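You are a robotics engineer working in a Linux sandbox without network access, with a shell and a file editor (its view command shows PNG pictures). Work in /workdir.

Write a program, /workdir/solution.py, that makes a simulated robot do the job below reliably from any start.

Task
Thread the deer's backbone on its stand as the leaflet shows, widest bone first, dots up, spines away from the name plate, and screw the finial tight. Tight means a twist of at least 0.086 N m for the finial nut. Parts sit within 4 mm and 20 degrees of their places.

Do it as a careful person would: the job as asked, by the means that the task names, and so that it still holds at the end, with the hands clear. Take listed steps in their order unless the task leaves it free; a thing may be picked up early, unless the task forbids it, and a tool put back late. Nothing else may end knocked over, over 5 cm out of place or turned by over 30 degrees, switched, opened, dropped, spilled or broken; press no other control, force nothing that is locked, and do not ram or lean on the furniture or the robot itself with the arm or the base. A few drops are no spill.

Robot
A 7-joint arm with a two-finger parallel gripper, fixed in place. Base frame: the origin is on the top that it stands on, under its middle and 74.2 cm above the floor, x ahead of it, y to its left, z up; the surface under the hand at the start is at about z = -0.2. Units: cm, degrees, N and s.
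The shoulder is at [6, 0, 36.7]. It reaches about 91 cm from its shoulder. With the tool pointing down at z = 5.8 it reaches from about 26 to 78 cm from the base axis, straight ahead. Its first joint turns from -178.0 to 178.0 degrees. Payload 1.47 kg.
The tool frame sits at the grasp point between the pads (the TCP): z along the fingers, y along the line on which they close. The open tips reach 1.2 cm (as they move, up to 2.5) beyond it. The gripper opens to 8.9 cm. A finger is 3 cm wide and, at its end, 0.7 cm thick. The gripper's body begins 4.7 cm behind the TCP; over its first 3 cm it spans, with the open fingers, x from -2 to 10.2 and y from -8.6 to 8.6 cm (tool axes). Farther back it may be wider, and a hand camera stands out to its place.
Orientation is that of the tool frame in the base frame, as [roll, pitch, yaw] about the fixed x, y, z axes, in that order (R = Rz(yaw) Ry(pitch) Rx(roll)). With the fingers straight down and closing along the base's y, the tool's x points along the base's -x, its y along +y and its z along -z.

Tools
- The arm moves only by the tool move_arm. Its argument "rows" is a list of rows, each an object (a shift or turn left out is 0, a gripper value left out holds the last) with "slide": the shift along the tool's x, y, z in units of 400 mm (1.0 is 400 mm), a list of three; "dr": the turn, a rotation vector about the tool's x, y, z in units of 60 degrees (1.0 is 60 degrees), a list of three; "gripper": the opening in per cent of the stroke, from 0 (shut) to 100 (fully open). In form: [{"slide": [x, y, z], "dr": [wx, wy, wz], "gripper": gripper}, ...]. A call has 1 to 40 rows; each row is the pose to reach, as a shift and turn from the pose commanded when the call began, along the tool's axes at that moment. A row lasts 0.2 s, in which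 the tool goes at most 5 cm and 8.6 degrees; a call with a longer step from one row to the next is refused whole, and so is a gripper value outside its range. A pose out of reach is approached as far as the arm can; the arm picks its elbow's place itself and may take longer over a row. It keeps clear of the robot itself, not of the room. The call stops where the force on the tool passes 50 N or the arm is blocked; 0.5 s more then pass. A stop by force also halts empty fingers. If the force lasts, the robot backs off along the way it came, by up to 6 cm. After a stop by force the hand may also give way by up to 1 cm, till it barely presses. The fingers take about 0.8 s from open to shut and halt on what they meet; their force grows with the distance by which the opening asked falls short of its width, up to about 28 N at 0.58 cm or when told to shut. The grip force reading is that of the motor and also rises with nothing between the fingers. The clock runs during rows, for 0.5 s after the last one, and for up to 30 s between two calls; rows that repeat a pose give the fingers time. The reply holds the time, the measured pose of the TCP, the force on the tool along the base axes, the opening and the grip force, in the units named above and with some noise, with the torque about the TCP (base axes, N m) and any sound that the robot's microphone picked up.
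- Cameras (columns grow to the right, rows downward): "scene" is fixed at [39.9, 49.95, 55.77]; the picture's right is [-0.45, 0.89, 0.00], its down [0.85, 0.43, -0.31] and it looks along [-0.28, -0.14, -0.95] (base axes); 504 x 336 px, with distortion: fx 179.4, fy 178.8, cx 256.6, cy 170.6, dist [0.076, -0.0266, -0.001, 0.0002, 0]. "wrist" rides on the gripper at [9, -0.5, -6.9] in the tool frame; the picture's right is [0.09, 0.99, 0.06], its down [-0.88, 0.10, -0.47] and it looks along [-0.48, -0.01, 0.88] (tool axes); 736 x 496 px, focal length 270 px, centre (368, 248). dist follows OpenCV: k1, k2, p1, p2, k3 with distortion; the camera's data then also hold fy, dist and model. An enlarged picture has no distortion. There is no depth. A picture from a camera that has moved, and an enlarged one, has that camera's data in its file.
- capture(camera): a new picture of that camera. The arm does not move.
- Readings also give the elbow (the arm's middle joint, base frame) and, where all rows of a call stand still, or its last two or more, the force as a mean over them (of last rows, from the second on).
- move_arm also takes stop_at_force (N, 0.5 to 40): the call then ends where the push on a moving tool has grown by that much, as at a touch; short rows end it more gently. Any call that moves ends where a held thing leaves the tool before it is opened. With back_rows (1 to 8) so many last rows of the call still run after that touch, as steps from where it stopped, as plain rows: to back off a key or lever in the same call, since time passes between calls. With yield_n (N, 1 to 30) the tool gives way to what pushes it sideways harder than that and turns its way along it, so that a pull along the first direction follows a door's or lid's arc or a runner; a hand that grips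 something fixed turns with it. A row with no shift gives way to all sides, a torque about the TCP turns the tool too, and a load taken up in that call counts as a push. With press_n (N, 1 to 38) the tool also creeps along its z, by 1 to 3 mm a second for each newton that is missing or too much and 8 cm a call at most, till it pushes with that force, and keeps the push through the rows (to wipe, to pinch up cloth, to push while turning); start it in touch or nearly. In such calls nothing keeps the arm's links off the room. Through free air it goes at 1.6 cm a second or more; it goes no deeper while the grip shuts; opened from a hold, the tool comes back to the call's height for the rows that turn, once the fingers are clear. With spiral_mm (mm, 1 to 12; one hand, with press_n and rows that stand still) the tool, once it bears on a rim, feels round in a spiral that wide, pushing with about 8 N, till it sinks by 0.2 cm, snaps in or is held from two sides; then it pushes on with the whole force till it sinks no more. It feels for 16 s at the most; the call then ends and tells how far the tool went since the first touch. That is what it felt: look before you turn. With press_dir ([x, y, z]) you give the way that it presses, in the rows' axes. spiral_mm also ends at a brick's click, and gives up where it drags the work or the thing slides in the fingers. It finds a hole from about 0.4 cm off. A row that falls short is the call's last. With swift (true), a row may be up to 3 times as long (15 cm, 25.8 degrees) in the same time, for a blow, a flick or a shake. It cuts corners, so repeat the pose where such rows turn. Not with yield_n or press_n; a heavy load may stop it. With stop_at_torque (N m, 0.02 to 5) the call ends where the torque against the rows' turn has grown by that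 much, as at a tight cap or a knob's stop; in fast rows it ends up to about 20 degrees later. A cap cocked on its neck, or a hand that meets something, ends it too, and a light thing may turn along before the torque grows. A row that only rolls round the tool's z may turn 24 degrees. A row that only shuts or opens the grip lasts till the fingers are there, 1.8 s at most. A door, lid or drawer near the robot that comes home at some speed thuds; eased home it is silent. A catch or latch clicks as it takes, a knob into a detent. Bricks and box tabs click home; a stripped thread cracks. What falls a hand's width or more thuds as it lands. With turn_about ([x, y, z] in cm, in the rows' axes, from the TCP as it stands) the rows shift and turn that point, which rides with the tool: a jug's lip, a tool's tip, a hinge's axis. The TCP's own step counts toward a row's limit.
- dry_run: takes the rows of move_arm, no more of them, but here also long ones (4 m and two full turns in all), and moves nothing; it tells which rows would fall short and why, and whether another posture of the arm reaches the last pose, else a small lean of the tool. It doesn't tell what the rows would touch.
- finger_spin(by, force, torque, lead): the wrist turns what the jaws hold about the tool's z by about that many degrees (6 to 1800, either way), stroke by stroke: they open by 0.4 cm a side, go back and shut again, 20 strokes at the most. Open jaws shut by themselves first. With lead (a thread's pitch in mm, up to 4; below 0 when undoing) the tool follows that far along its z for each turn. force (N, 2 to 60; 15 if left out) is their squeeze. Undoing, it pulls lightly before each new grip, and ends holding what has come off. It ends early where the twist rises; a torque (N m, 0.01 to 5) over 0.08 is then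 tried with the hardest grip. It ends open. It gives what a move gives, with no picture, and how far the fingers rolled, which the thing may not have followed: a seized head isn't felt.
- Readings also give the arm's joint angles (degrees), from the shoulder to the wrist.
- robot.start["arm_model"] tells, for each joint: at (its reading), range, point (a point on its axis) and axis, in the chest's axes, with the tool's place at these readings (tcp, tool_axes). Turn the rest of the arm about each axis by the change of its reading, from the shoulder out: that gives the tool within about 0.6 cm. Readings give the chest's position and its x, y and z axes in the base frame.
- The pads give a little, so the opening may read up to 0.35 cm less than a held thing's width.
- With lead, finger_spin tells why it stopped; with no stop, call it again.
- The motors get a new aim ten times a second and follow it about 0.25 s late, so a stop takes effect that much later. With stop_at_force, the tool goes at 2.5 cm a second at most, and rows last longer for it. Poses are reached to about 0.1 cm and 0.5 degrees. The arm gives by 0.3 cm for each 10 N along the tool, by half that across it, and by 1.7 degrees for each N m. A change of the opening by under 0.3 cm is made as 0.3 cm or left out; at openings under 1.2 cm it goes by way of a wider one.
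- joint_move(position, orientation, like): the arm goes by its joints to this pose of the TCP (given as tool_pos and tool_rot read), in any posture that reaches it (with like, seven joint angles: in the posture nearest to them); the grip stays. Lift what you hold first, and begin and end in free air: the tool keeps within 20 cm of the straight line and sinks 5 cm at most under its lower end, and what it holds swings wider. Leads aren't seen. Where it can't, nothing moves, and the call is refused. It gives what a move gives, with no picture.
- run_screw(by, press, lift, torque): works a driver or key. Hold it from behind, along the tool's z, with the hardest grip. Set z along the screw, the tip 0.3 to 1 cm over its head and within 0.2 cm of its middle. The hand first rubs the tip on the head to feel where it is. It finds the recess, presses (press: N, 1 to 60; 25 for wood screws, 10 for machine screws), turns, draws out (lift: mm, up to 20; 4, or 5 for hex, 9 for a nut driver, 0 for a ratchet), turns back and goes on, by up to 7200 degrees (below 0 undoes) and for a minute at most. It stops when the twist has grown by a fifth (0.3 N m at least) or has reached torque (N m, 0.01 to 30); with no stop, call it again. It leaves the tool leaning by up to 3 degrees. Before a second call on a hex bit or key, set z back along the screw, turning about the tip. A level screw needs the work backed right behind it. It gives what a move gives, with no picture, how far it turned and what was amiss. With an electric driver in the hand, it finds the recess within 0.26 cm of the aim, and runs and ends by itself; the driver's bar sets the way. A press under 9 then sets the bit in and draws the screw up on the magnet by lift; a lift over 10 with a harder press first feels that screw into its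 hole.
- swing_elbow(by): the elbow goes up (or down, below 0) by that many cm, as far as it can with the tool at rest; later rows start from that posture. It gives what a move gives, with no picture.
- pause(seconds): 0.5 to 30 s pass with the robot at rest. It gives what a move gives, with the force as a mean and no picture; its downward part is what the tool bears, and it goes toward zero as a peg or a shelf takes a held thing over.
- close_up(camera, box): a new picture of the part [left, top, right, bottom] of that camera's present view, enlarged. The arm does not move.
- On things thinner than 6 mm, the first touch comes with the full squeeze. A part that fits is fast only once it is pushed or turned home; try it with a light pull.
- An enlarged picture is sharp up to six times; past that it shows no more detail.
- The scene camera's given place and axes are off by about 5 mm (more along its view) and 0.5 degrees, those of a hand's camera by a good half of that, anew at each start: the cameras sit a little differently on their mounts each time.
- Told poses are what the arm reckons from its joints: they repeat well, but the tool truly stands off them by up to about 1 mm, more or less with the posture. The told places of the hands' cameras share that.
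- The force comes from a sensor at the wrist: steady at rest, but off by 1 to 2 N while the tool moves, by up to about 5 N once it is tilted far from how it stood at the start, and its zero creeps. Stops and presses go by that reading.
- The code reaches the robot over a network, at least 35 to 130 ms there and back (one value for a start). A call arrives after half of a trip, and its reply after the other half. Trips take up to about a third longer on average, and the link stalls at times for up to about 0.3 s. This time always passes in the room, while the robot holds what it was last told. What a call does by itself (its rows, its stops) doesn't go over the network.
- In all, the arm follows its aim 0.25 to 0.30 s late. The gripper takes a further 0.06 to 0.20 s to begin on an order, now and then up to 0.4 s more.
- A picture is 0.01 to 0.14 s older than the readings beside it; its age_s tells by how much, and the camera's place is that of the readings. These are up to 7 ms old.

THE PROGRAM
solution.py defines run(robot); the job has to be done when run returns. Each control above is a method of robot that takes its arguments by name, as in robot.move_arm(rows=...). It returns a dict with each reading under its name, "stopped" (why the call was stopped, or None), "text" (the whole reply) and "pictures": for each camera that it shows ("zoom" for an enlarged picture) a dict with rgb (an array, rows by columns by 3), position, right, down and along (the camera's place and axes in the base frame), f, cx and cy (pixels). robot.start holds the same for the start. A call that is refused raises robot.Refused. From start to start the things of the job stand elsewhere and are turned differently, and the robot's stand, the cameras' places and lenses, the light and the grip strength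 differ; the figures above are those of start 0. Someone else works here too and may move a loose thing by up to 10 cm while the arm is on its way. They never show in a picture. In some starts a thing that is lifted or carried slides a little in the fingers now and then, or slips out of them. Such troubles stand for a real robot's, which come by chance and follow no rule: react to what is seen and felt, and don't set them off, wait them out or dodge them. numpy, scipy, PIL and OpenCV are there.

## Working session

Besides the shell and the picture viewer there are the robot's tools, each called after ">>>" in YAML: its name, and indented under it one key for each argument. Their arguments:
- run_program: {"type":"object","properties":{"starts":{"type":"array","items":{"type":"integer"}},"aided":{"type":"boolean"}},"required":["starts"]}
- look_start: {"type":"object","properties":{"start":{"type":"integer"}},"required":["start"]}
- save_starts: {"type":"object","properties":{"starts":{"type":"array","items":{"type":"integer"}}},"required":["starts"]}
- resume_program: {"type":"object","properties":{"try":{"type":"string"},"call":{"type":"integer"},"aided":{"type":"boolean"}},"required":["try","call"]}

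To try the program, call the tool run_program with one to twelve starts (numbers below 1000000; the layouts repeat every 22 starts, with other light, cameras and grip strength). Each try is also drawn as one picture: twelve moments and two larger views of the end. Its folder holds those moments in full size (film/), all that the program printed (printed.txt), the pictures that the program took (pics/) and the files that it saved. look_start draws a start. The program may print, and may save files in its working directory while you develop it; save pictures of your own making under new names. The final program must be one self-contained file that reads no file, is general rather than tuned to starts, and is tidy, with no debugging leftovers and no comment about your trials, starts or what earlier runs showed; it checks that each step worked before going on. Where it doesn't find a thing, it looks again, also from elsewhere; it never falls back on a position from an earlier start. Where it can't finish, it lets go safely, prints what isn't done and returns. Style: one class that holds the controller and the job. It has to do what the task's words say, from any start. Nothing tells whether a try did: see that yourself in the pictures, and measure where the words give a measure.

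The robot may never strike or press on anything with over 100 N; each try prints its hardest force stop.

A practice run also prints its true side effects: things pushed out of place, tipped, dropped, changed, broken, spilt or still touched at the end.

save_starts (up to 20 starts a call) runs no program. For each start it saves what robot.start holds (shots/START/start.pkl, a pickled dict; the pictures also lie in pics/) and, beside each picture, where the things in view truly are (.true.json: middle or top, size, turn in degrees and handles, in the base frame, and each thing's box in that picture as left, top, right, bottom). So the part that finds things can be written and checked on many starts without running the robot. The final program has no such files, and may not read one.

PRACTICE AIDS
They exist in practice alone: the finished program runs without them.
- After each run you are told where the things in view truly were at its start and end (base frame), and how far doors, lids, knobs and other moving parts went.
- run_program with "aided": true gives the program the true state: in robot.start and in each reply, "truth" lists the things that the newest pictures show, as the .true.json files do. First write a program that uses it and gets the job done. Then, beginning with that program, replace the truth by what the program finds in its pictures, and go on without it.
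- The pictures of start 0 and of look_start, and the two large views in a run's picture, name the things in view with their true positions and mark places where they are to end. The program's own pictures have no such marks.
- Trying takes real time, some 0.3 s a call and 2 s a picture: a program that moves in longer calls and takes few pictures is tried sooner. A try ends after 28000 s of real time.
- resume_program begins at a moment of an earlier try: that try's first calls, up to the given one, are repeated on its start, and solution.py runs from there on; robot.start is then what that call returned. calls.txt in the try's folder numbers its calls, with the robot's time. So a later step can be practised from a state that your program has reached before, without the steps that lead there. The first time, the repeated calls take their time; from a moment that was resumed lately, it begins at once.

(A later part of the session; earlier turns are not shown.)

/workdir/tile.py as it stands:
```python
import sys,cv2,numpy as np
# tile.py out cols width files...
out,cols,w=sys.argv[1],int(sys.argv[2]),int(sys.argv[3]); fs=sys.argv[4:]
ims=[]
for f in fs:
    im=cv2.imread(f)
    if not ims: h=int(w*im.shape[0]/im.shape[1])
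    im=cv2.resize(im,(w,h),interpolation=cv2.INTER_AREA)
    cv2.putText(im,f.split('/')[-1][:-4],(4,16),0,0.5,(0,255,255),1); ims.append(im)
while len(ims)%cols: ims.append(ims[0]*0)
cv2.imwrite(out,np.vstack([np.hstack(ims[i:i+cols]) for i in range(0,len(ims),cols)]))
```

```bash
cd /workdir/runs/006_start23; head -32 printed.txt | cut -c1-230 | grep -v ^go; ls *.png | tr '\n' ' '; cat > /workdir/ortho.py <<'E'
import numpy as np,cv2,pickle
def proj(k,P):
    A=np.column_stack([k['right'],k['down'],k['along']]); v=(P-k['position'])@A
    return k['f']*v[...,:2]/v[...,2:]+[k['cx']-.5,k['cy']-.5]
def ortho(k,im,o,ex,ey,xr,yr,ppc,grid=1,gain=1):
    xs=np.arange(xr[0],xr[1],1/ppc); ys=np.arange(yr[1],yr[0],-1/ppc)
    P=np.asarray(o)+xs[None,:,None]*np.asarray(ex)+ys[:,None,None]*np.asarray(ey)
    uv=proj(k,P).astype(np.float32); out=cv2.remap(im,uv[...,0],uv[...,1],cv2.INTER_CUBIC)
    out=np.clip(out*float(gain),0,255).astype(np.uint8)
    if grid:
        g=out.copy()
        for x in np.arange(np.ceil(xr[0]/grid)*grid,xr[1],grid):
            u=int(round((x-xr[0])*ppc)); cv2.line(g,(u,0),(u,len(ys)),(255,255,0),1); cv2.putText(out,'%g'%round(x,2),(u+1,12),0,.4,(0,255,255))
        for y in np.arange(np.ceil(yr[0]/grid)*grid,yr[1],grid):
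            u=int(round((yr[1]-y)*ppc)); cv2.line(g,(0,u),(len(xs),u),(255,255,0),1); cv2.putText(out,'%g'%round(y,2),(1,u-1),0,.4,(0,255,255))
        out=cv2.addWeighted(out,.75,g,.25,0)
    return out
E
python3 - <<'E'
import sys; sys.path.insert(0,'/workdir')
from ortho import *
L=pickle.load(open('log.pkl','rb'))
o=[]
for n,e in (('gripcs',0),('gripcf',1),('gripb',1)):
    k=L[n]; o.append(ortho(k,cv2.imread(n+'.png'),k['tp'],k['tR'][:,e],-k['tR'][:,2],(-10,12),(-4,22),26,2,1.3))
cv2.imwrite('/workdir/v/a.png',np.hstack(o))
E
```

```text
jm [ 50. -30.  35.] err [ 0.06 -0.02  0.02] rot 0.22 None q [-34.3  11.2   0.   99.3   0.   69.5 145.7] dq [-1.5  0.2  1.6 -0.2 -0.2  0.1  0.1] sim 1.8 real 0.8
jm [ 53.214 -47.358  27.656] err [ 0.026  0.008 -0.076] rot 0.23 None q [-36.9  43.   -0.2  66.3 -26.2  72.6   8.5] dq [-0.1  0.3  0.3 -0.3 -0.4  0.2  0.2] sim 3.5 real 1.7
jm [ 53.214 -47.358  27.656] err [-0.024  0.008  0.034] rot 0.22 None q [-36.9  43.   -0.2  66.3 -26.2  72.6  98.5] dq [ 0.5 -0.2 -0.8  0.4  0.7 -0.4 -0.4] sim 2.6 real 1.5
jm [ 53.214 -47.358  27.656] err [ 0.026 -0.012  0.054] rot 0.27 None q [-36.9  43.   -0.2  66.4 -26.2  72.6 -81.5] dq [-0.1 -0.1  0.2  0.2 -0.1 -0.3  0.3] sim 4.4 real 2.2
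jm [ 50. -34.  25.] err [0.01 0.01 0.  ] rot 0.20 None q [-37.7  20.6   0.  103.2   0.   56.2  -7.7] dq [ 0.9  0.  -1.   0.   0.6 -0.  -0.5] sim 2.3 real 1.2
jm [ 48.863 -34.074   7.994] err [-0.003  0.004 -0.024] rot 0.10 None q [ -42.3   34.3    0.9  118.1   72.4   23.4 -117.6] dq [ 0.1  0.1 -0.1 -0.   0.1 -0.  -0. ] sim 3.0 real 1.5
jm [ 49.734 -33.906  16.951] err [-0.064  0.006 -0.041] rot 0.14 None q [-42.3  21.8   0.5 121.9  56.   27.7 -99.6] dq [ 0.3  0.  -0.5  0.1  0.5 -0.  -0.4] sim 1.3 real 0.7
jm [ 51.426 -31.763   7.994] err [-0.016 -0.017 -0.004] rot 0.10 None q [-31.4  35.   -0.9 117.  -72.5  22.7 116. ] dq [ 1.7  0.1 -1.9  0.2  1.3 -0.9 -0.7] sim 5.2 real 2.6
jm [ 53.737 -34.326   7.994] err [ 0.053 -0.024  0.056] rot 0.28 None q [-28.6  63.1  -0.1  60.8 -17.9  81.1 149. ] dq [ 1.1 -0.3 -2.   0.5  1.4 -0.7 -0.6] sim 2.2 real 1.1
jm [ 50.017 -34.916   8.264] err [ 0.003  0.046 -0.064] rot 0.20 None q [-38.4  38.6   0.  105.9   0.   35.5 132.6] dq [-1.2  0.   1.3  0.1 -1.  -0.3  0.6] sim 1.8 real 1.0
jm [ 52.016 -35.483   8.264] err [-0.006  0.013  0.016] rot 0.30 None q [-37.6  41.4   0.  100.6   0.   38.   43.4] dq [-0.5  0.2  0.4 -0.3 -0.3  0.4  0.3] sim 2.8 real 1.4
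jm [ 52.583 -33.484   8.264] err [-0.013  0.014  0.036] rot 0.17 None q [-35.7  40.3   0.  102.7   0.   37.  -44.7] dq [ 0.2 -0.  -0.2  0.  -0.  -0.   0. ] sim 2.7 real 1.4
no ik [ 53.374 -43.953   7.834]
no ik [ 61.053 -32.126   7.834]
jm [ 68.372 -40.314  23.189] err [ 0.018 -0.016 -0.009] rot 0.20 None q [-33.   41.4   0.   85.5   3.8  23.1  -6.1] dq [-0.4  0.2  0.5 -0.3 -0.2  0.3 -0. ] sim 1.6 real 0.9
jm [ 68.372 -40.314   8.189] err [-0.022  0.024 -0.019] rot 0.17 None q [-32.7  58.6   0.2  82.2   7.1   9.3  -9.3] dq [-1.2 -0.   1.3 -0.  -2.9  0.   1.9] sim 1.4 real 0.9
jm [ 66.972 -24.014   8.989] err [-0.032  0.024  0.031] rot 0.32 None q [-21.8  45.2  -4.1 104.9 -42.8   0.2  48.8] dq [ 0.4  0.  -0.6  0.  -0.9  0.   1.2] sim 2.1 real 1.1
jm [ 40.72  -24.063  28.984] err [-0.06   0.003  0.016] rot 0.35 None q [-26.3  13.7  -0.1 105.8 -14.6  87.1 153.9] dq [ 0.2 -0.2 -0.4  0.3  0.2 -0.3 -0.2] sim 3.3 real 1.9
jm [ 40.72  -24.063   9.984] err [-0.02   0.013 -0.064] rot 0.28 None q [-27.3  32.   -0.1 113.4 -17.1  61.9 160.4] dq [ 2.6  0.2 -2.7  0.   1.4 -0.3 -0.8] sim 1.4 real 0.7
jm [38.319 -3.043 28.984] err [-0.079  0.073 -0.024] rot 0.26 None q [  4.7  -3.9  -0.1 127.4 -13.8  83.7 156.6] dq [-9.9 -0.1  9.9  0.2  0.5 -0.2 -0.5] sim 1.4 real 1.0
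jm [38.319 -3.043  9.984] err [ 0.011  0.003 -0.024] rot 0.34 None q [  3.1  19.2  -0.1 135.3 -18.   53.4 164.5] dq [ 1.6  0.3 -1.6 -0.2  0.8  0.1 -0.6] sim 1.4 real 0.8
base0.png base1.png base2.png base3.png base4.png base5.png disc0.png film.png green.png gripb.png gripcb.png gripcf.png gripcs.png gripf.png grips.png nut0.png ped0.png ped1.png ped2.png purple.png red0.png red1.png red2.png red3.png red4.png red5.png red6.png tip0.png tip1.png tip2.png tip3.png tip4.png tip5.png yellow.png 
```

View /workdir/v/a.png

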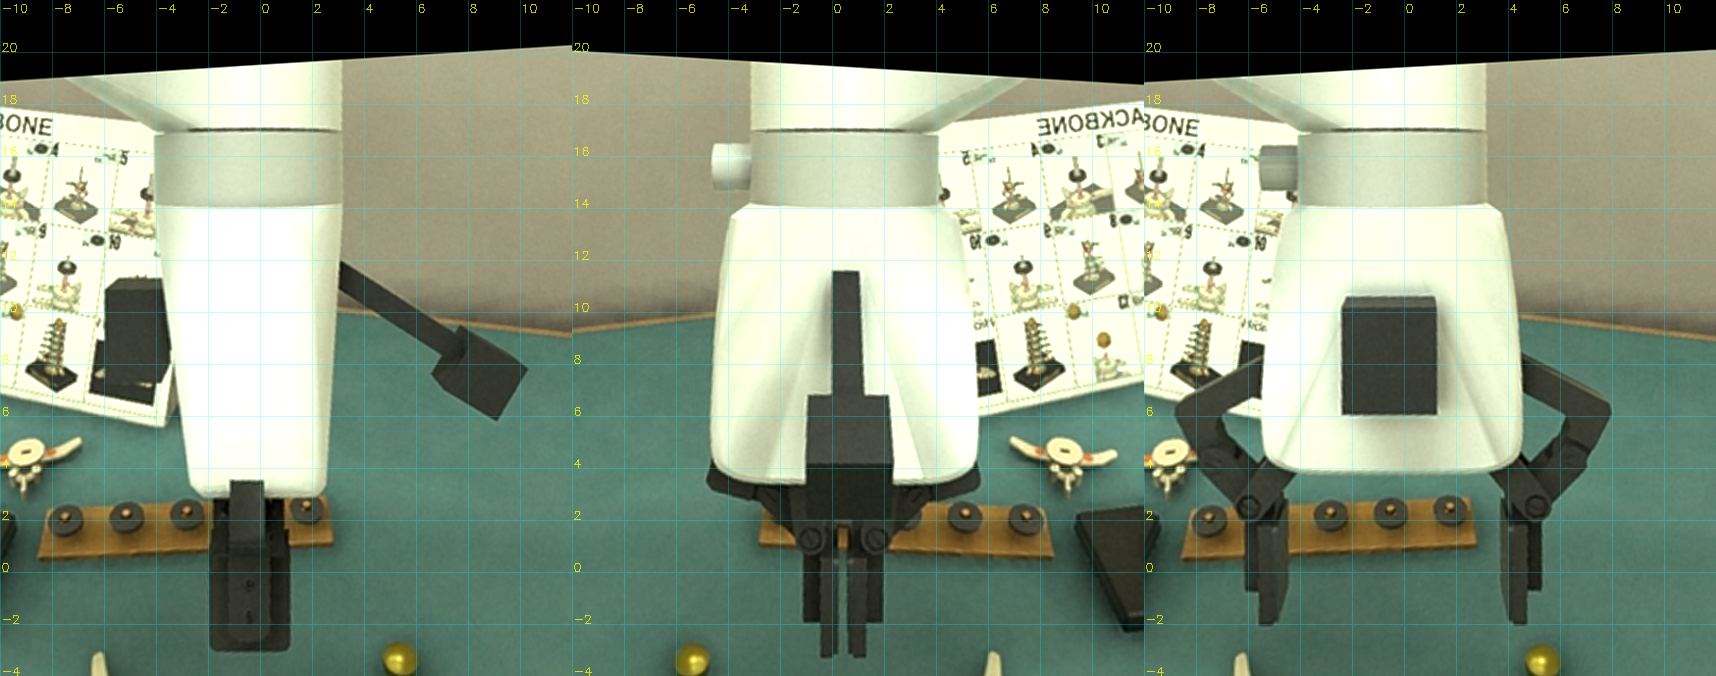

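```bash
cd /workdir/runs/006_start23; cat > /workdir/g1.py <<'E'
import sys; sys.path.insert(0,'/workdir')
from ortho import *
from scipy.optimize import least_squares
L=pickle.load(open('log.pkl','rb'))
o=[]
for n,c,yaw in (('red0',[51.3,-34.2,1.0],99),('purple',[38.5,-23.7,1.0],118),('yellow',[21.2,20,1.0],-60)):
    k=L[n]; a=np.radians(yaw); ex=np.array([np.cos(a),np.sin(a),0]); ey=np.array([-ex[1],ex[0],0])
    o.append(ortho(k,cv2.imread(n+'.png'),c,ex,ey,(-6,6),(-4,4),70,1,1.3))
o.append(cv2.resize(cv2.imread('ped0.png'),o[0].shape[1::-1]))
cv2.imwrite('/workdir/v/a.png',np.vstack([np.hstack(o[:2]),np.hstack(o[2:])]))
E
python3 /workdir/g1.py;  python3 ../../tile.py ../../v/b.png 4 460 tip0.png tip1.png tip2.png tip3.png tip4.png tip5.png base0.png base1.png base3.png base4.png nut0.png disc0.png
```

```text
(no output)
```

View /workdir/v/a.png

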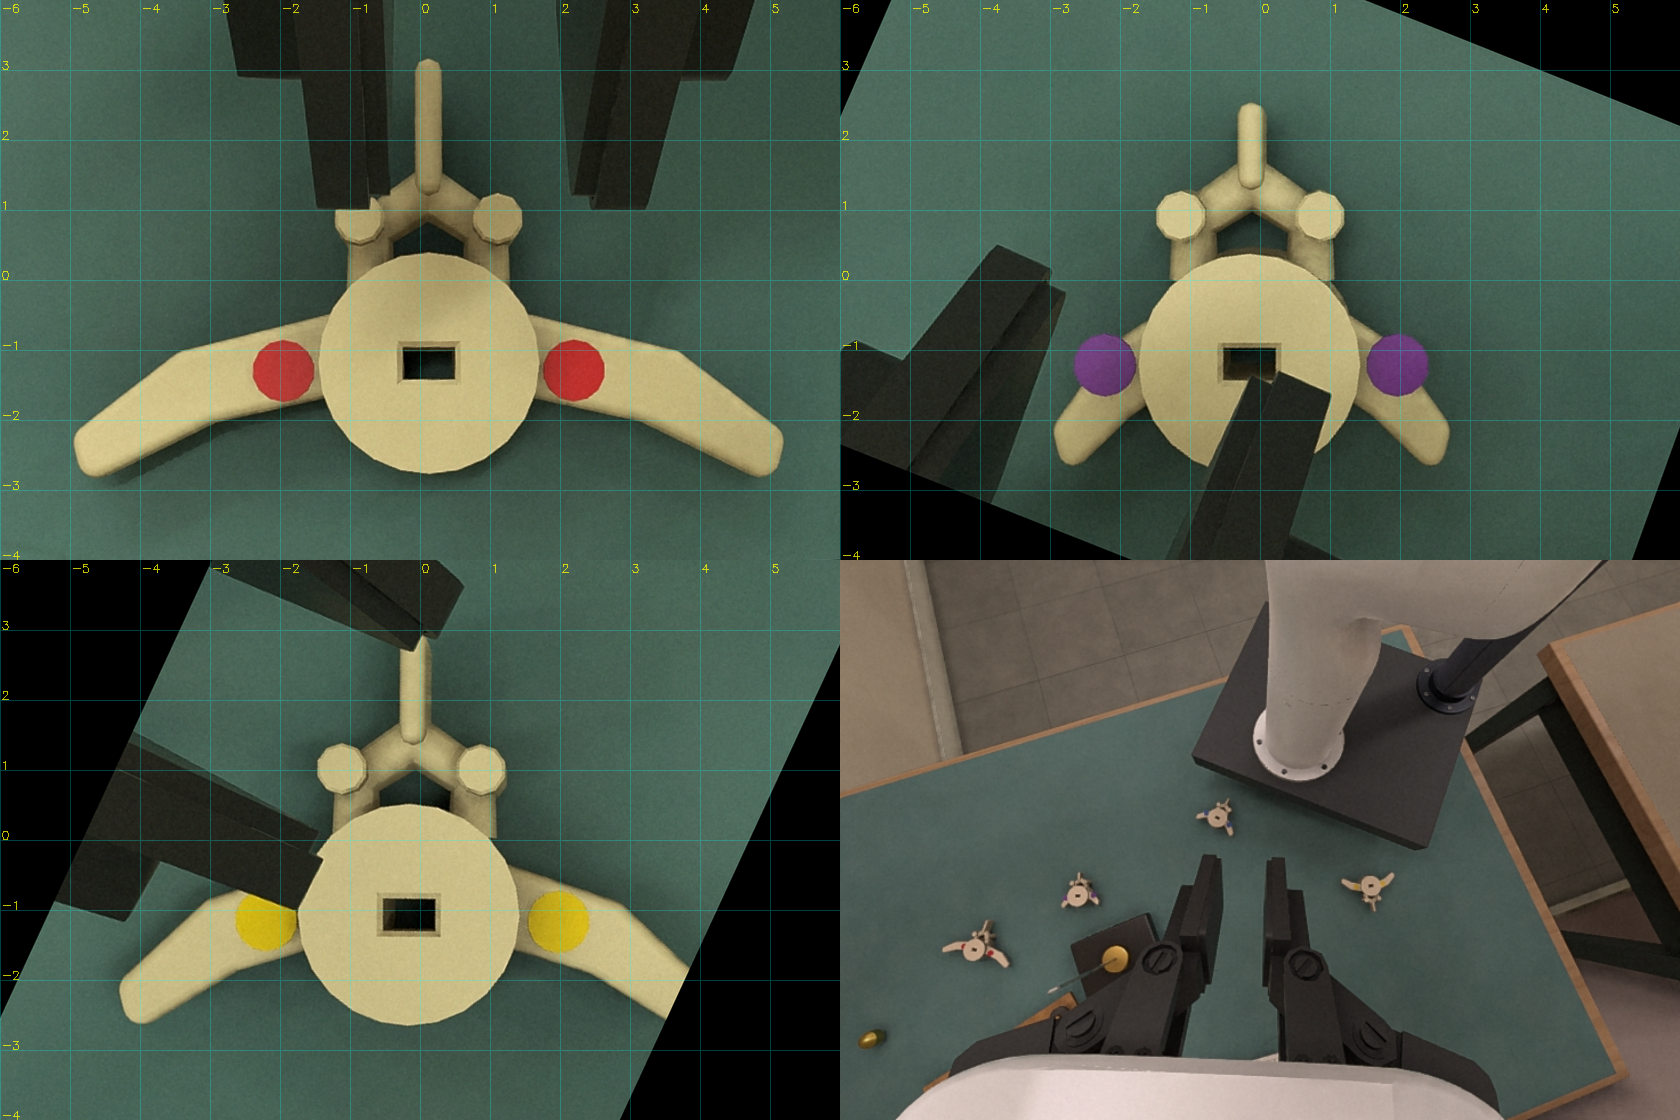

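View /workdir/v/b.png

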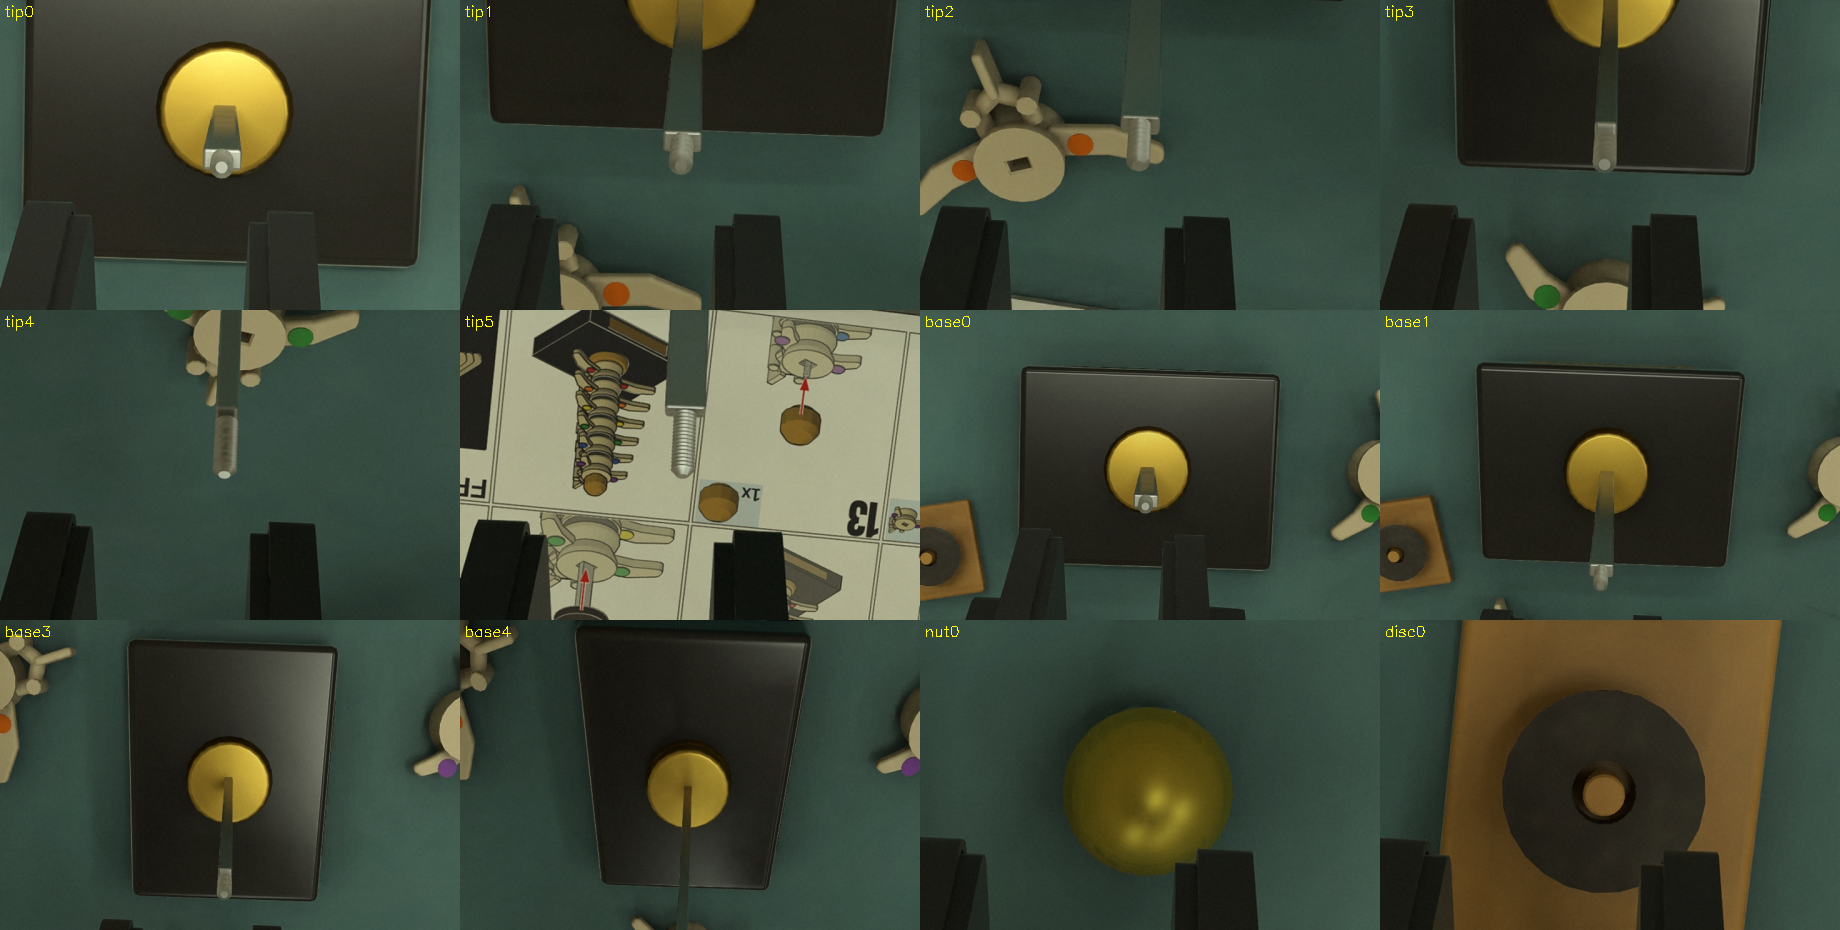

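```bash
cd /workdir; mkdir -p keep; cp -r runs/006_start23 keep/; cp -r runs/005_start23 keep/; rm -rf keep/*/film; cat > fit0.py <<'E'
import numpy as np,cv2,pickle
from types import SimpleNamespace as Rec
from scipy.optimize import least_squares
np.set_printoptions(precision=3,suppress=True,linewidth=200)
def rotm(v): return cv2.Rodrigues(np.asarray(v,float))[0]
def load(d,n):
    k=pickle.load(open(d+'/log.pkl','rb'))[n]
    return Rec(img=cv2.imread(f'{d}/{n}.png')[...,::-1].astype(np.float32),c=k['position'],A=np.column_stack([k['right'],k['down'],k['along']]),f=k['f'],o=np.array([k['cx']-.5,k['cy']-.5]),n=n)
def proj(v,P,he):
    q=((P-v.c)@v.A-he[:3])@rotm(he[3:6]); return v.f*q[...,:2]/q[...,2:]+v.o
def circle(c,r,n,pol):
    a=(np.arange(n)+.5)*2*np.pi/n; u=np.c_[np.cos(a),np.sin(a),0*a]
    return np.c_[c+r*u,-u[:,1],u[:,0],0*a,0*a+pol]
def line(a,b,n,pol):
    a,b=np.array(a,float),np.array(b,float); t=np.linspace(.15,.85,n)[:,None]
    return np.c_[a+t*(b-a),np.tile((b-a)/np.linalg.norm(b-a),(n,1)),0*t+pol]
def rect(w,h,z,n,pol):
    c=[(w,-h,z),(w,h,z),(-w,h,z),(-w,-h,z)]
    return np.vstack([line(c[i],c[(i+1)%4],n,pol) for i in range(4)])
def edges(v,M,he,reach):
    uv=proj(v,M[:,:3],he); t=proj(v,M[:,:3]+.01*M[:,3:6],he)-uv; n=np.c_[-t[:,1],t[:,0]]/np.linalg.norm(t,axis=1)[:,None]
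    w=max(3,reach*v.f/np.median((M[:,:3]-v.c)@v.A[:,2])); s=np.linspace(-w,w,25)
    im=cv2.GaussianBlur(v.img,(0,0),max(.8,w/14))
    g=(uv[:,None]+s[None,:,None]*n[:,None]).astype(np.float32)
    pr=cv2.remap(im,g[...,0],g[...,1],cv2.INTER_LINEAR,borderMode=cv2.BORDER_REPLICATE)
    d=np.gradient(pr,axis=1); m=np.linalg.norm(d,axis=2)*(d.sum(2)*M[:,6:7]<=0)
    k=np.argmax((m*np.exp(-.7*(s/w)**2))[:,1:-1]*(m[:,1:-1]>=m[:,2:])*(m[:,1:-1]>=m[:,:-2]),axis=1)+1; i=np.arange(len(M))
    a,b,c=m[i,k-1],m[i,k],m[i,k+1]; off=s[k]+(s[1]-s[0])*np.clip(.5*(c-a)/np.maximum(2*b-a-c,1e-6),-.5,.5)
    ok=(b>2)&(b>=a)&(b>=c)&(uv>2).all(1)&(uv<np.array(im.shape[1::-1])-3).all(1)
    return uv+off[:,None]*n,n*ok[:,None]
def solve(views,model,x0,free,reaches,he_i=slice(0,6)):
    x=np.array(x0,float)
    for reach in reaches:
        E=[edges(v,model(x,v),x[:6],reach) for v in views]
        sc=[np.median((model(x,v)[:,:3]-v.c)@v.A[:,2])/v.f for v in views]
        def res(y):
            z=x.copy(); z[free]=y
            return np.concatenate([((proj(v,model(z,v)[:,:3],z[:6])-q)*n).sum(1)*k for v,(q,n),k in zip(views,E,sc)]+[1e-3*(y-x[free])])
        r=least_squares(res,x[free],loss='cauchy',f_scale=reach/4); x[free]=r.x
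    return x,r.fun,E
def draw(views,model,x,out,cols=3,w=600):
    o=[]
    for v in views:
        im=np.clip(v.img[...,::-1]*1.2,0,255).astype(np.uint8).copy()
        for p in proj(v,model(x,v)[:,:3],x[:6]): cv2.circle(im,tuple(int(a) for a in np.round(p*8)),10,(255,0,255),-1,cv2.LINE_AA,3)
        o.append(cv2.resize(im,(w,w*496//736),interpolation=cv2.INTER_AREA))
    while len(o)%cols:o.append(o[0]*0)
    cv2.imwrite(out,np.vstack([np.hstack(o[i:i+cols]) for i in range(0,len(o),cols)]))
def place(M,p,R,s): return np.c_[M[:,:3]*s@R.T+p,M[:,3:6]@R.T,M[:,6]]
E
cat > f1.py <<'E'
from fit0 import *
d='keep/006_start23'; V=[load(d,f'red{i}') for i in range(7)]
def model(x,v):
    r,px,py,pz,pr,dx,dy,dz,dr,hw,hh,hz=x[10:22]
    M=np.vstack([circle([0,0,0],r,64,1)]+[circle([s*px,py,pz],pr,12,1) for s in(1,-1)]+[circle([s*dx,dy,dz],dr,16,0) for s in(1,-1)]+[rect(hw,hh,hz,4,-1)])
    i=V.index(v) if False else int(v.n[-1])
    return place(M,x[6:9]+x[22+3*i:25+3*i],rotm([0,0,x[9]]),.968)
x=np.r_[np.zeros(6),52.45,-33.92,1.0,np.radians(99),1.62,1.03,2.16,0,.36,2.25,-.1,-.7,.46,.375,.225,-.1,np.zeros(21)]
x,r,E=solve(V,model,x,[6,7,8,9],[.6,.6])
x,r,E=solve(V,model,x,[0,1,2,6,7,8,9],[.5,.3,.2])
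x,r,E=solve(V,model,x,list(range(22)),[.15,.08,.05,.04])
print(x[:3],np.degrees(x[3:6]),x[6:9],np.degrees(x[9]),x[10:22],np.median(np.abs(r[r!=0])))
draw(V[:6],model,x,'v/a.png',3,500)
pickle.dump(x[:6],open('keep/he23.pkl','wb'))
y,r,E=solve(V,model,x,list(range(22,43)),[.08,.05,.04]); print(y[22:].reshape(-1,3),np.median(np.abs(r[r!=0])))
E
python3 f1.py
```

```text
[ 0.133 -0.161 -0.38 ] [ 0.168 -0.119 -0.574] [ 52.706 -33.936   1.022] 99.69364744653815 [ 1.654  1.061  2.215 -0.258  0.37   2.26  -0.102 -0.633  0.48   0.394  0.247 -0.083] 0.006118430775461873
[[-0.006  0.007  0.014]
 [ 0.    -0.001 -0.009]
 [ 0.013  0.002  0.015]
 [-0.003 -0.006 -0.008]
 [ 0.023  0.006 -0.021]
 [-0.012 -0.008  0.009]
 [ 0.012 -0.007  0.005]] 0.0040778976034260535
```

View /workdir/v/a.png

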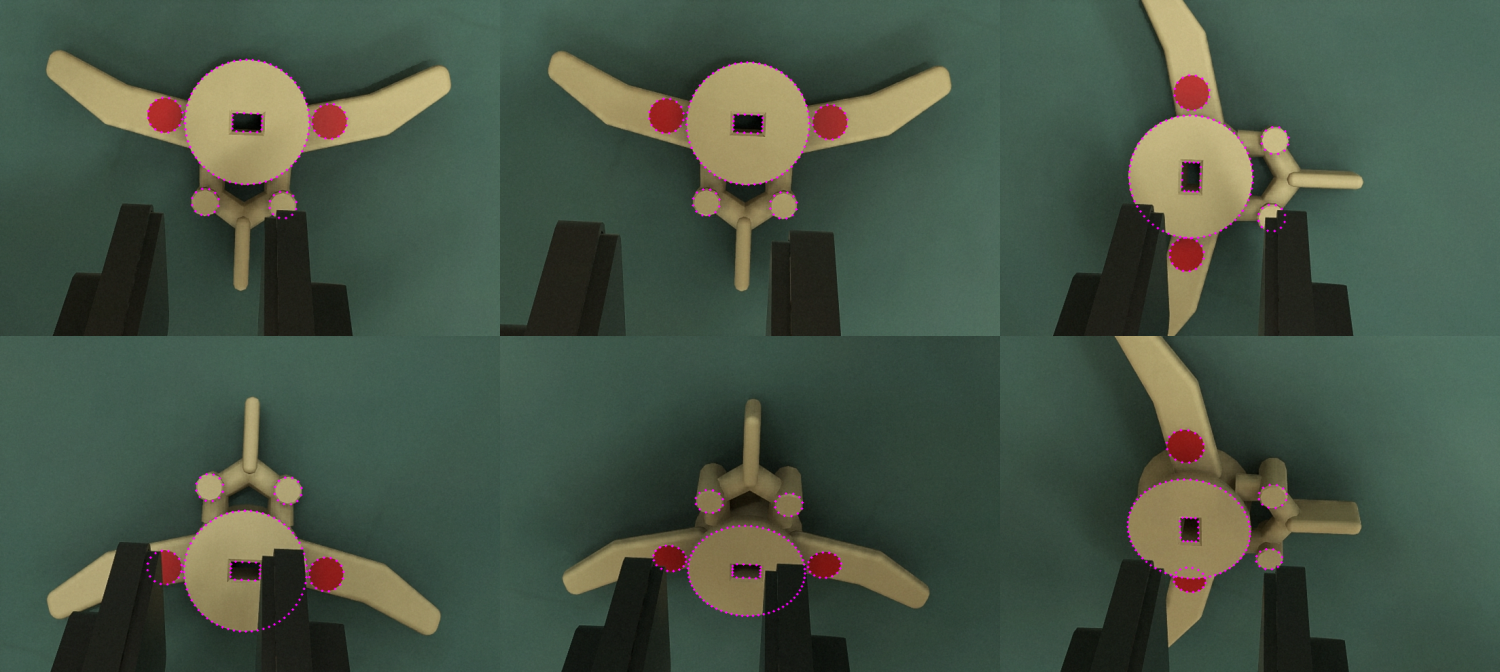

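```bash
cd /workdir; cat > f2.py <<'E'
from fit0 import *
import ortho as O
he=pickle.load(open('keep/he23.pkl','rb'))
d='keep/006_start23'; d5='keep/005_start23'; s=.968
V=[load(d,f'base{i}') for i in range(6)]
def model(x,v):
    w,h,z,r,rz=x[10:15]
    return place(np.vstack([rect(w,h,z,12,0),circle([0,0,rz],r,32,1)]),x[6:9],rotm([0,0,x[9]]),s)
x=np.r_[he,45.4,-13,-.81,np.radians(-45),6.45,4.95,2.1,1.9,2.8]
x,r,E=solve(V,model,x,[6,7,9,10,11,12,13,14],[.5,.4,.3,.2,.1,.1]); print('stand',x[6:9],np.degrees(x[9]),x[10:],np.median(np.abs(r[r!=0])))
st=x.copy()
def K(v): return dict(position=v.c+v.A@he[:3],**dict(zip(('right','down','along'),(v.A@rotm(he[3:])).T)),f=v.f,cx=v.o[0]+.5,cy=v.o[1]+.5)
def side(v,o,xr,yr,ppc,grid,ex=None,gain=1.4):
    k=K(v); 
    if ex is None: ex=np.cross(o-k['position'],[0,0,1]); ex/=np.linalg.norm(ex)
    return O.ortho(k,v.img[...,::-1].astype(np.uint8),o,np.array(ex)*s,[0,0,s],xr,yr,ppc,grid,gain)[:400,:400]
o=[side(load(d,'tip5'),st[6:9],(-1.25,1.25),(15.8,18.3),160,.2),side(load(d,'tip4'),st[6:9],(-1.25,1.25),(15.8,18.3),160,.2)]
R=rotm([0,0,st[9]])
o.append(side(load(d5,'tipw2'),st[6:9]-R[:,1]*5*s,(-8,8),(-6,10),25,1,R[:,0],2))
o.append(side(load(d5,'base2'),st[6:9],(-2.5,2.5),(0,5),80,.5,R[:,0],2))
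V=[load(d,'disc0')]
def model(x,v): return place(np.vstack([circle([0,0,0],x[10],32,0),circle([0,0,0],x[11],32,0)]),x[6:9],np.eye(3),s)
x=np.r_[he,68.7,-25.6,1.32,0,1.5,.48]; x,r,E=solve(V,model,x,[6,7,10,11],[.2,.1,.05]); print('disc',x[6:])
V=[load(d5,'disc0'),load(d5,'disc1')]; x[6:8]=72.8,-28.4;x,r,E=solve(V,model,x,[6,7,8],[.2,.1,.05]); print('disc',x[6:])
o.append(side(V[1],np.r_[x[6:8],-.81],(-2,2),(-.5,3.5),100,.5))
o.append(side(load(d5,'nut1'),np.r_[70.1,-41.9,-.81],(-2,2),(-1,3),100,.5))
R=rotm([0,0,np.radians(99.7)]); b=np.array([52.706,-33.936,-.81])
o.append(side(load(d5,'red0'),b,(0,5),(-1.5,3.5),80,.5,R[:,1]))
o.append(side(load(d5,'red3'),b,(-.5,5.75),(-2,4.25),64,.5,R[:,0]))
for n in('ped0','ped1','ped2'):
    v=load(d,n); o.append(O.ortho(K(v),v.img[...,::-1].astype(np.uint8),[0,0,10],[1,0,0],[0,1,0],(-25,25),(-25,25),8,5,1.6))
v=load(d,'nut0'); o.append(O.ortho(K(v),v.img[...,::-1].astype(np.uint8),[70.1,-41.9,.6],[s,0,0],[0,s,0],(-2,2),(-2,2),100,.5,1.6))
cv2.imwrite('v/a.png',np.vstack([np.hstack(o[i:i+4]) for i in(0,4,8)]))
E
python3 f2.py
```

```text
stand [ 45.478 -13.019  -0.81 ] -43.9534585650566 [6.436 4.789 1.942 1.983 2.726] 0.025129066735997945
disc [ 68.64  -25.581   1.32    0.      1.506   0.311]
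disc [ 72.963 -28.165   1.098   0.      1.506   0.311]
```

View /workdir/v/a.png

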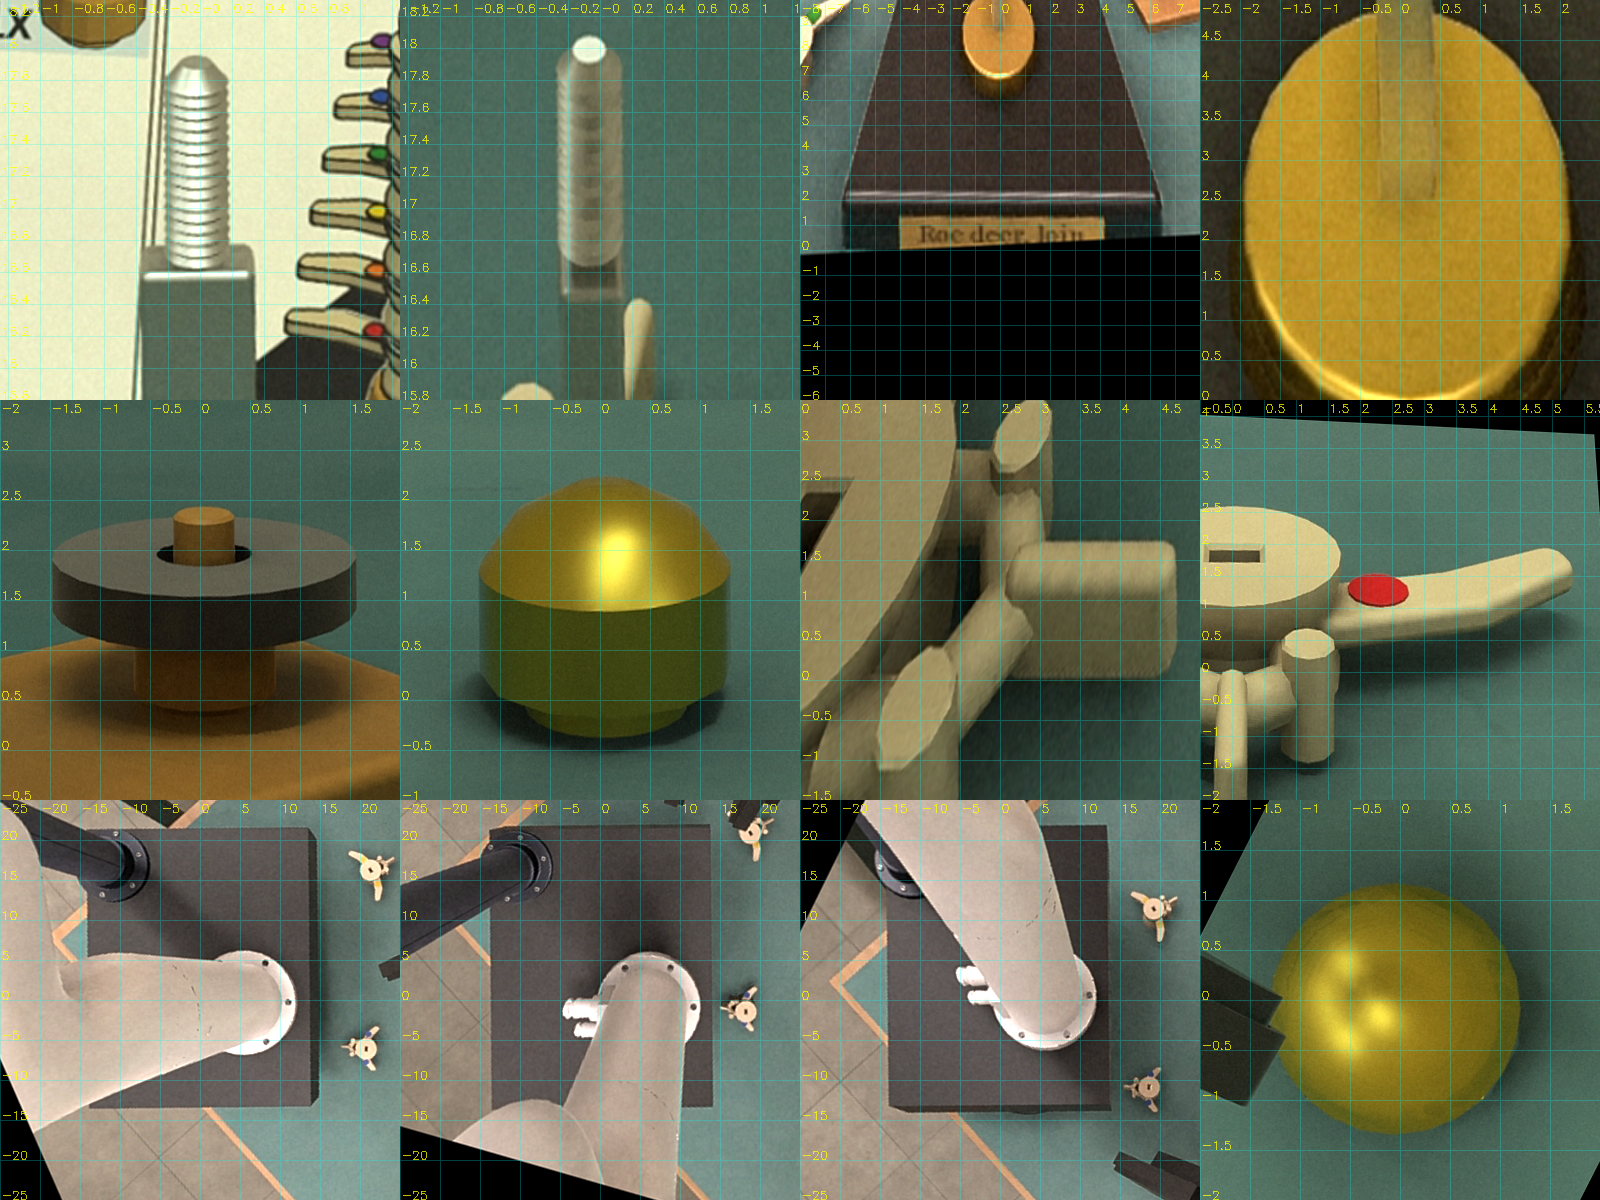

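```bash
cd /workdir
cat > c1.py <<'E'
import pickle,json,numpy as np,cv2
from ortho import proj
np.set_printoptions(precision=2,suppress=True,linewidth=200)
L=pickle.load(open('layouts.pkl','rb'))
S={}
for s in range(40):
    k=pickle.load(open(f'shots/{s}/start.pkl','rb'))['pictures']['wrist']; im=cv2.GaussianBlur(k['rgb'].astype(np.float32),(0,0),.8)+4
    F=np.dstack([np.log(im[...,0]/im[...,1]),np.log(im[...,2]/im[...,1]),np.log(im.mean(2))])
    m=(F[...,0]<-.1)&(im[...,1]>40); mat=np.median(F[m],0); S.setdefault('mat',[]).append(mat)
    S.setdefault('matsd',[]).append(F[m].std(0))
    for t in L[s%22].values():
        a=np.radians(t['yaw']); ey=np.array([-np.sin(a),np.cos(a),0]); c=np.array(t['centre']); n=t['name']; z0,z1=t['foot_top_z']; c[2]=0; Z=np.array([0,0,1.])
        P={'vertebra':[('bone',c-2.1*ey+z1*Z)],'disc':[('disc',c+ey+z1*Z)],'nut':[('nut',c+(z1-.4)*Z)],'board':[('board',c+np.cross(ey,Z)*2.5+ey*1.5+(z0+.8)*Z)],'stand':[('collar',c+np.cross(Z,(c-k['position'])/np.linalg.norm((c-k['position'])[:2]))*1.2+(z0+2.7)*Z),('base',c+3.5*ey+(z0+2)*Z),('base',c-3.5*ey+(z0+2)*Z)]}.get(n.split()[-1],[])
        for nm,p in P:
            u,v=proj(k,p).round().astype(int)
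            if 0<=u<736 and 0<=v<270: S.setdefault(nm,[]).append(np.r_[F[v,u],F[v,u]-mat])
for n,v in S.items(): print(n,len(v),'\n',np.percentile(v,[0,5,50,95,100],axis=0).T)
for s in range(22):
    T=list(L[s].values()); lf=[t for t in T if 'leaf' in t['name']]
    if not lf: continue
    lf=lf[0]; a=np.radians(lf['yaw']); R=np.array([[np.cos(a),np.sin(a)],[-np.sin(a),np.cos(a)]])
    o=[]
    for t in T:
        if 'leaf' in t['name'] or 'board' in t['name']: continue
        p=R@(np.array(t['centre'][:2])-lf['centre'][:2]); d=np.abs(p)-np.array(lf['size'][:2])/2
        o.append((round(float(np.linalg.norm(np.maximum(d,0))),1),t['name'][:5]))
    print(s,sorted(set(o))[:4])
E
python3 c1.py
```

```text
mat 40 
 [[-0.35 -0.34 -0.27 -0.14 -0.13]
 [-0.31 -0.21 -0.09  0.01  0.03]
 [ 4.24  4.29  4.6   4.82  4.92]]
matsd 40 
 [[0.01 0.01 0.02 0.03 0.04]
 [0.01 0.01 0.02 0.02 0.03]
 [0.08 0.09 0.16 0.2  0.22]]
bone 123 
 [[-0.02  0.05  0.13  0.2   0.23]
 [-0.42 -0.37 -0.25 -0.16 -0.05]
 [ 4.56  4.77  5.08  5.3   5.35]
 [ 0.2   0.32  0.38  0.46  0.49]
 [-0.34 -0.26 -0.14 -0.03  0.  ]
 [-0.26  0.15  0.49  0.73  0.97]]
disc 48 
 [[ 0.1   0.11  0.21  0.36  0.38]
 [-0.55 -0.51 -0.21 -0.09 -0.08]
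 [ 3.62  3.69  3.92  4.69  4.71]
 [ 0.23  0.35  0.46  0.56  0.59]
 [-0.46 -0.41 -0.12  0.01  0.05]
 [-0.93 -0.82 -0.57  0.12  0.14]]
collar 33 
 [[ 0.06  0.15  0.34  0.45  0.45]
 [-1.34 -1.07 -0.81 -0.62 -0.6 ]
 [ 3.62  4.09  4.58  5.16  5.31]
 [ 0.32  0.42  0.56  0.66  0.67]
 [-1.22 -0.99 -0.69 -0.55 -0.45]
 [-0.97 -0.65 -0.04  0.49  0.8 ]]
base 67 
 [[-0.04  0.04  0.14  0.25  0.28]
 [-0.29 -0.24 -0.16 -0.04 -0.01]
 [ 3.24  3.37  3.62  4.43  5.02]
 [ 0.26  0.29  0.38  0.46  0.55]
 [-0.19 -0.17 -0.05  0.06  0.09]
 [-1.39 -1.35 -0.95 -0.08  0.52]]
nut 21 
 [[-0.07  0.04  0.23  0.41  0.51]
 [-1.29 -1.21 -0.78 -0.42 -0.15]
 [ 4.02  4.23  4.59  5.22  5.22]
 [ 0.2   0.35  0.5   0.6   0.78]
 [-1.32 -1.1  -0.66 -0.2   0.05]
 [-0.57 -0.49 -0.05  0.65  0.72]]
board 8 
 [[ 0.32  0.32  0.39  0.45  0.46]
 [-0.83 -0.8  -0.54 -0.37 -0.35]
 [ 4.39  4.41  4.46  4.77  4.77]
 [ 0.49  0.52  0.64  0.74  0.76]
 [-0.8  -0.75 -0.4  -0.3  -0.28]
 [-0.05 -0.04  0.02  0.25  0.28]]
0 [(6.9, 'felt '), (7.6, 'felt '), (8.4, 'felt '), (11.3, 'red-d')]
1 [(8.9, 'orang'), (12.1, 'felt '), (12.2, 'felt '), (13.7, 'felt ')]
3 [(8.1, 'felt '), (8.2, 'felt '), (8.7, 'felt '), (8.8, 'blue-')]
5 [(8.0, 'red-d'), (10.9, 'green'), (12.7, 'felt '), (14.1, 'felt ')]
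6 [(5.1, 'felt '), (5.3, 'felt '), (6.3, 'felt '), (9.8, 'felt ')]
7 [(5.3, 'felt '), (5.3, 'orang'), (6.3, 'felt '), (6.8, 'finia')]
8 [(7.4, 'green'), (8.1, 'blue-'), (10.9, 'felt '), (11.1, 'felt ')]
9 [(3.4, 'finia'), (3.5, 'finia'), (6.2, 'yello'), (6.7, 'felt ')]
10 [(8.0, 'finia'), (12.9, 'red-d'), (13.2, 'felt '), (13.3, 'felt ')]
11 [(7.6, 'felt '), (7.7, 'felt '), (7.9, 'blue-'), (8.1, 'felt ')]
12 [(7.6, 'felt '), (8.9, 'felt '), (9.8, 'green'), (11.3, 'felt ')]
13 [(12.1, 'felt '), (13.5, 'finia'), (14.5, 'red-d'), (16.7, 'felt ')]
14 [(4.3, 'felt '), (5.0, 'felt '), (6.0, 'felt '), (10.1, 'felt ')]
15 [(5.0, 'felt '), (6.6, 'felt '), (8.2, 'felt '), (9.8, 'felt ')]
16 [(7.7, 'felt '), (8.6, 'finia'), (9.9, 'felt '), (13.7, 'felt ')]
17 [(6.1, 'felt '), (7.0, 'finia'), (8.2, 'felt '), (11.5, 'red-d')]
19 [(8.3, 'finia'), (11.5, 'felt '), (12.1, 'blue-'), (12.7, 'green')]
20 [(5.1, 'purpl'), (7.3, 'felt '), (11.5, 'felt '), (13.6, 'orang')]
```

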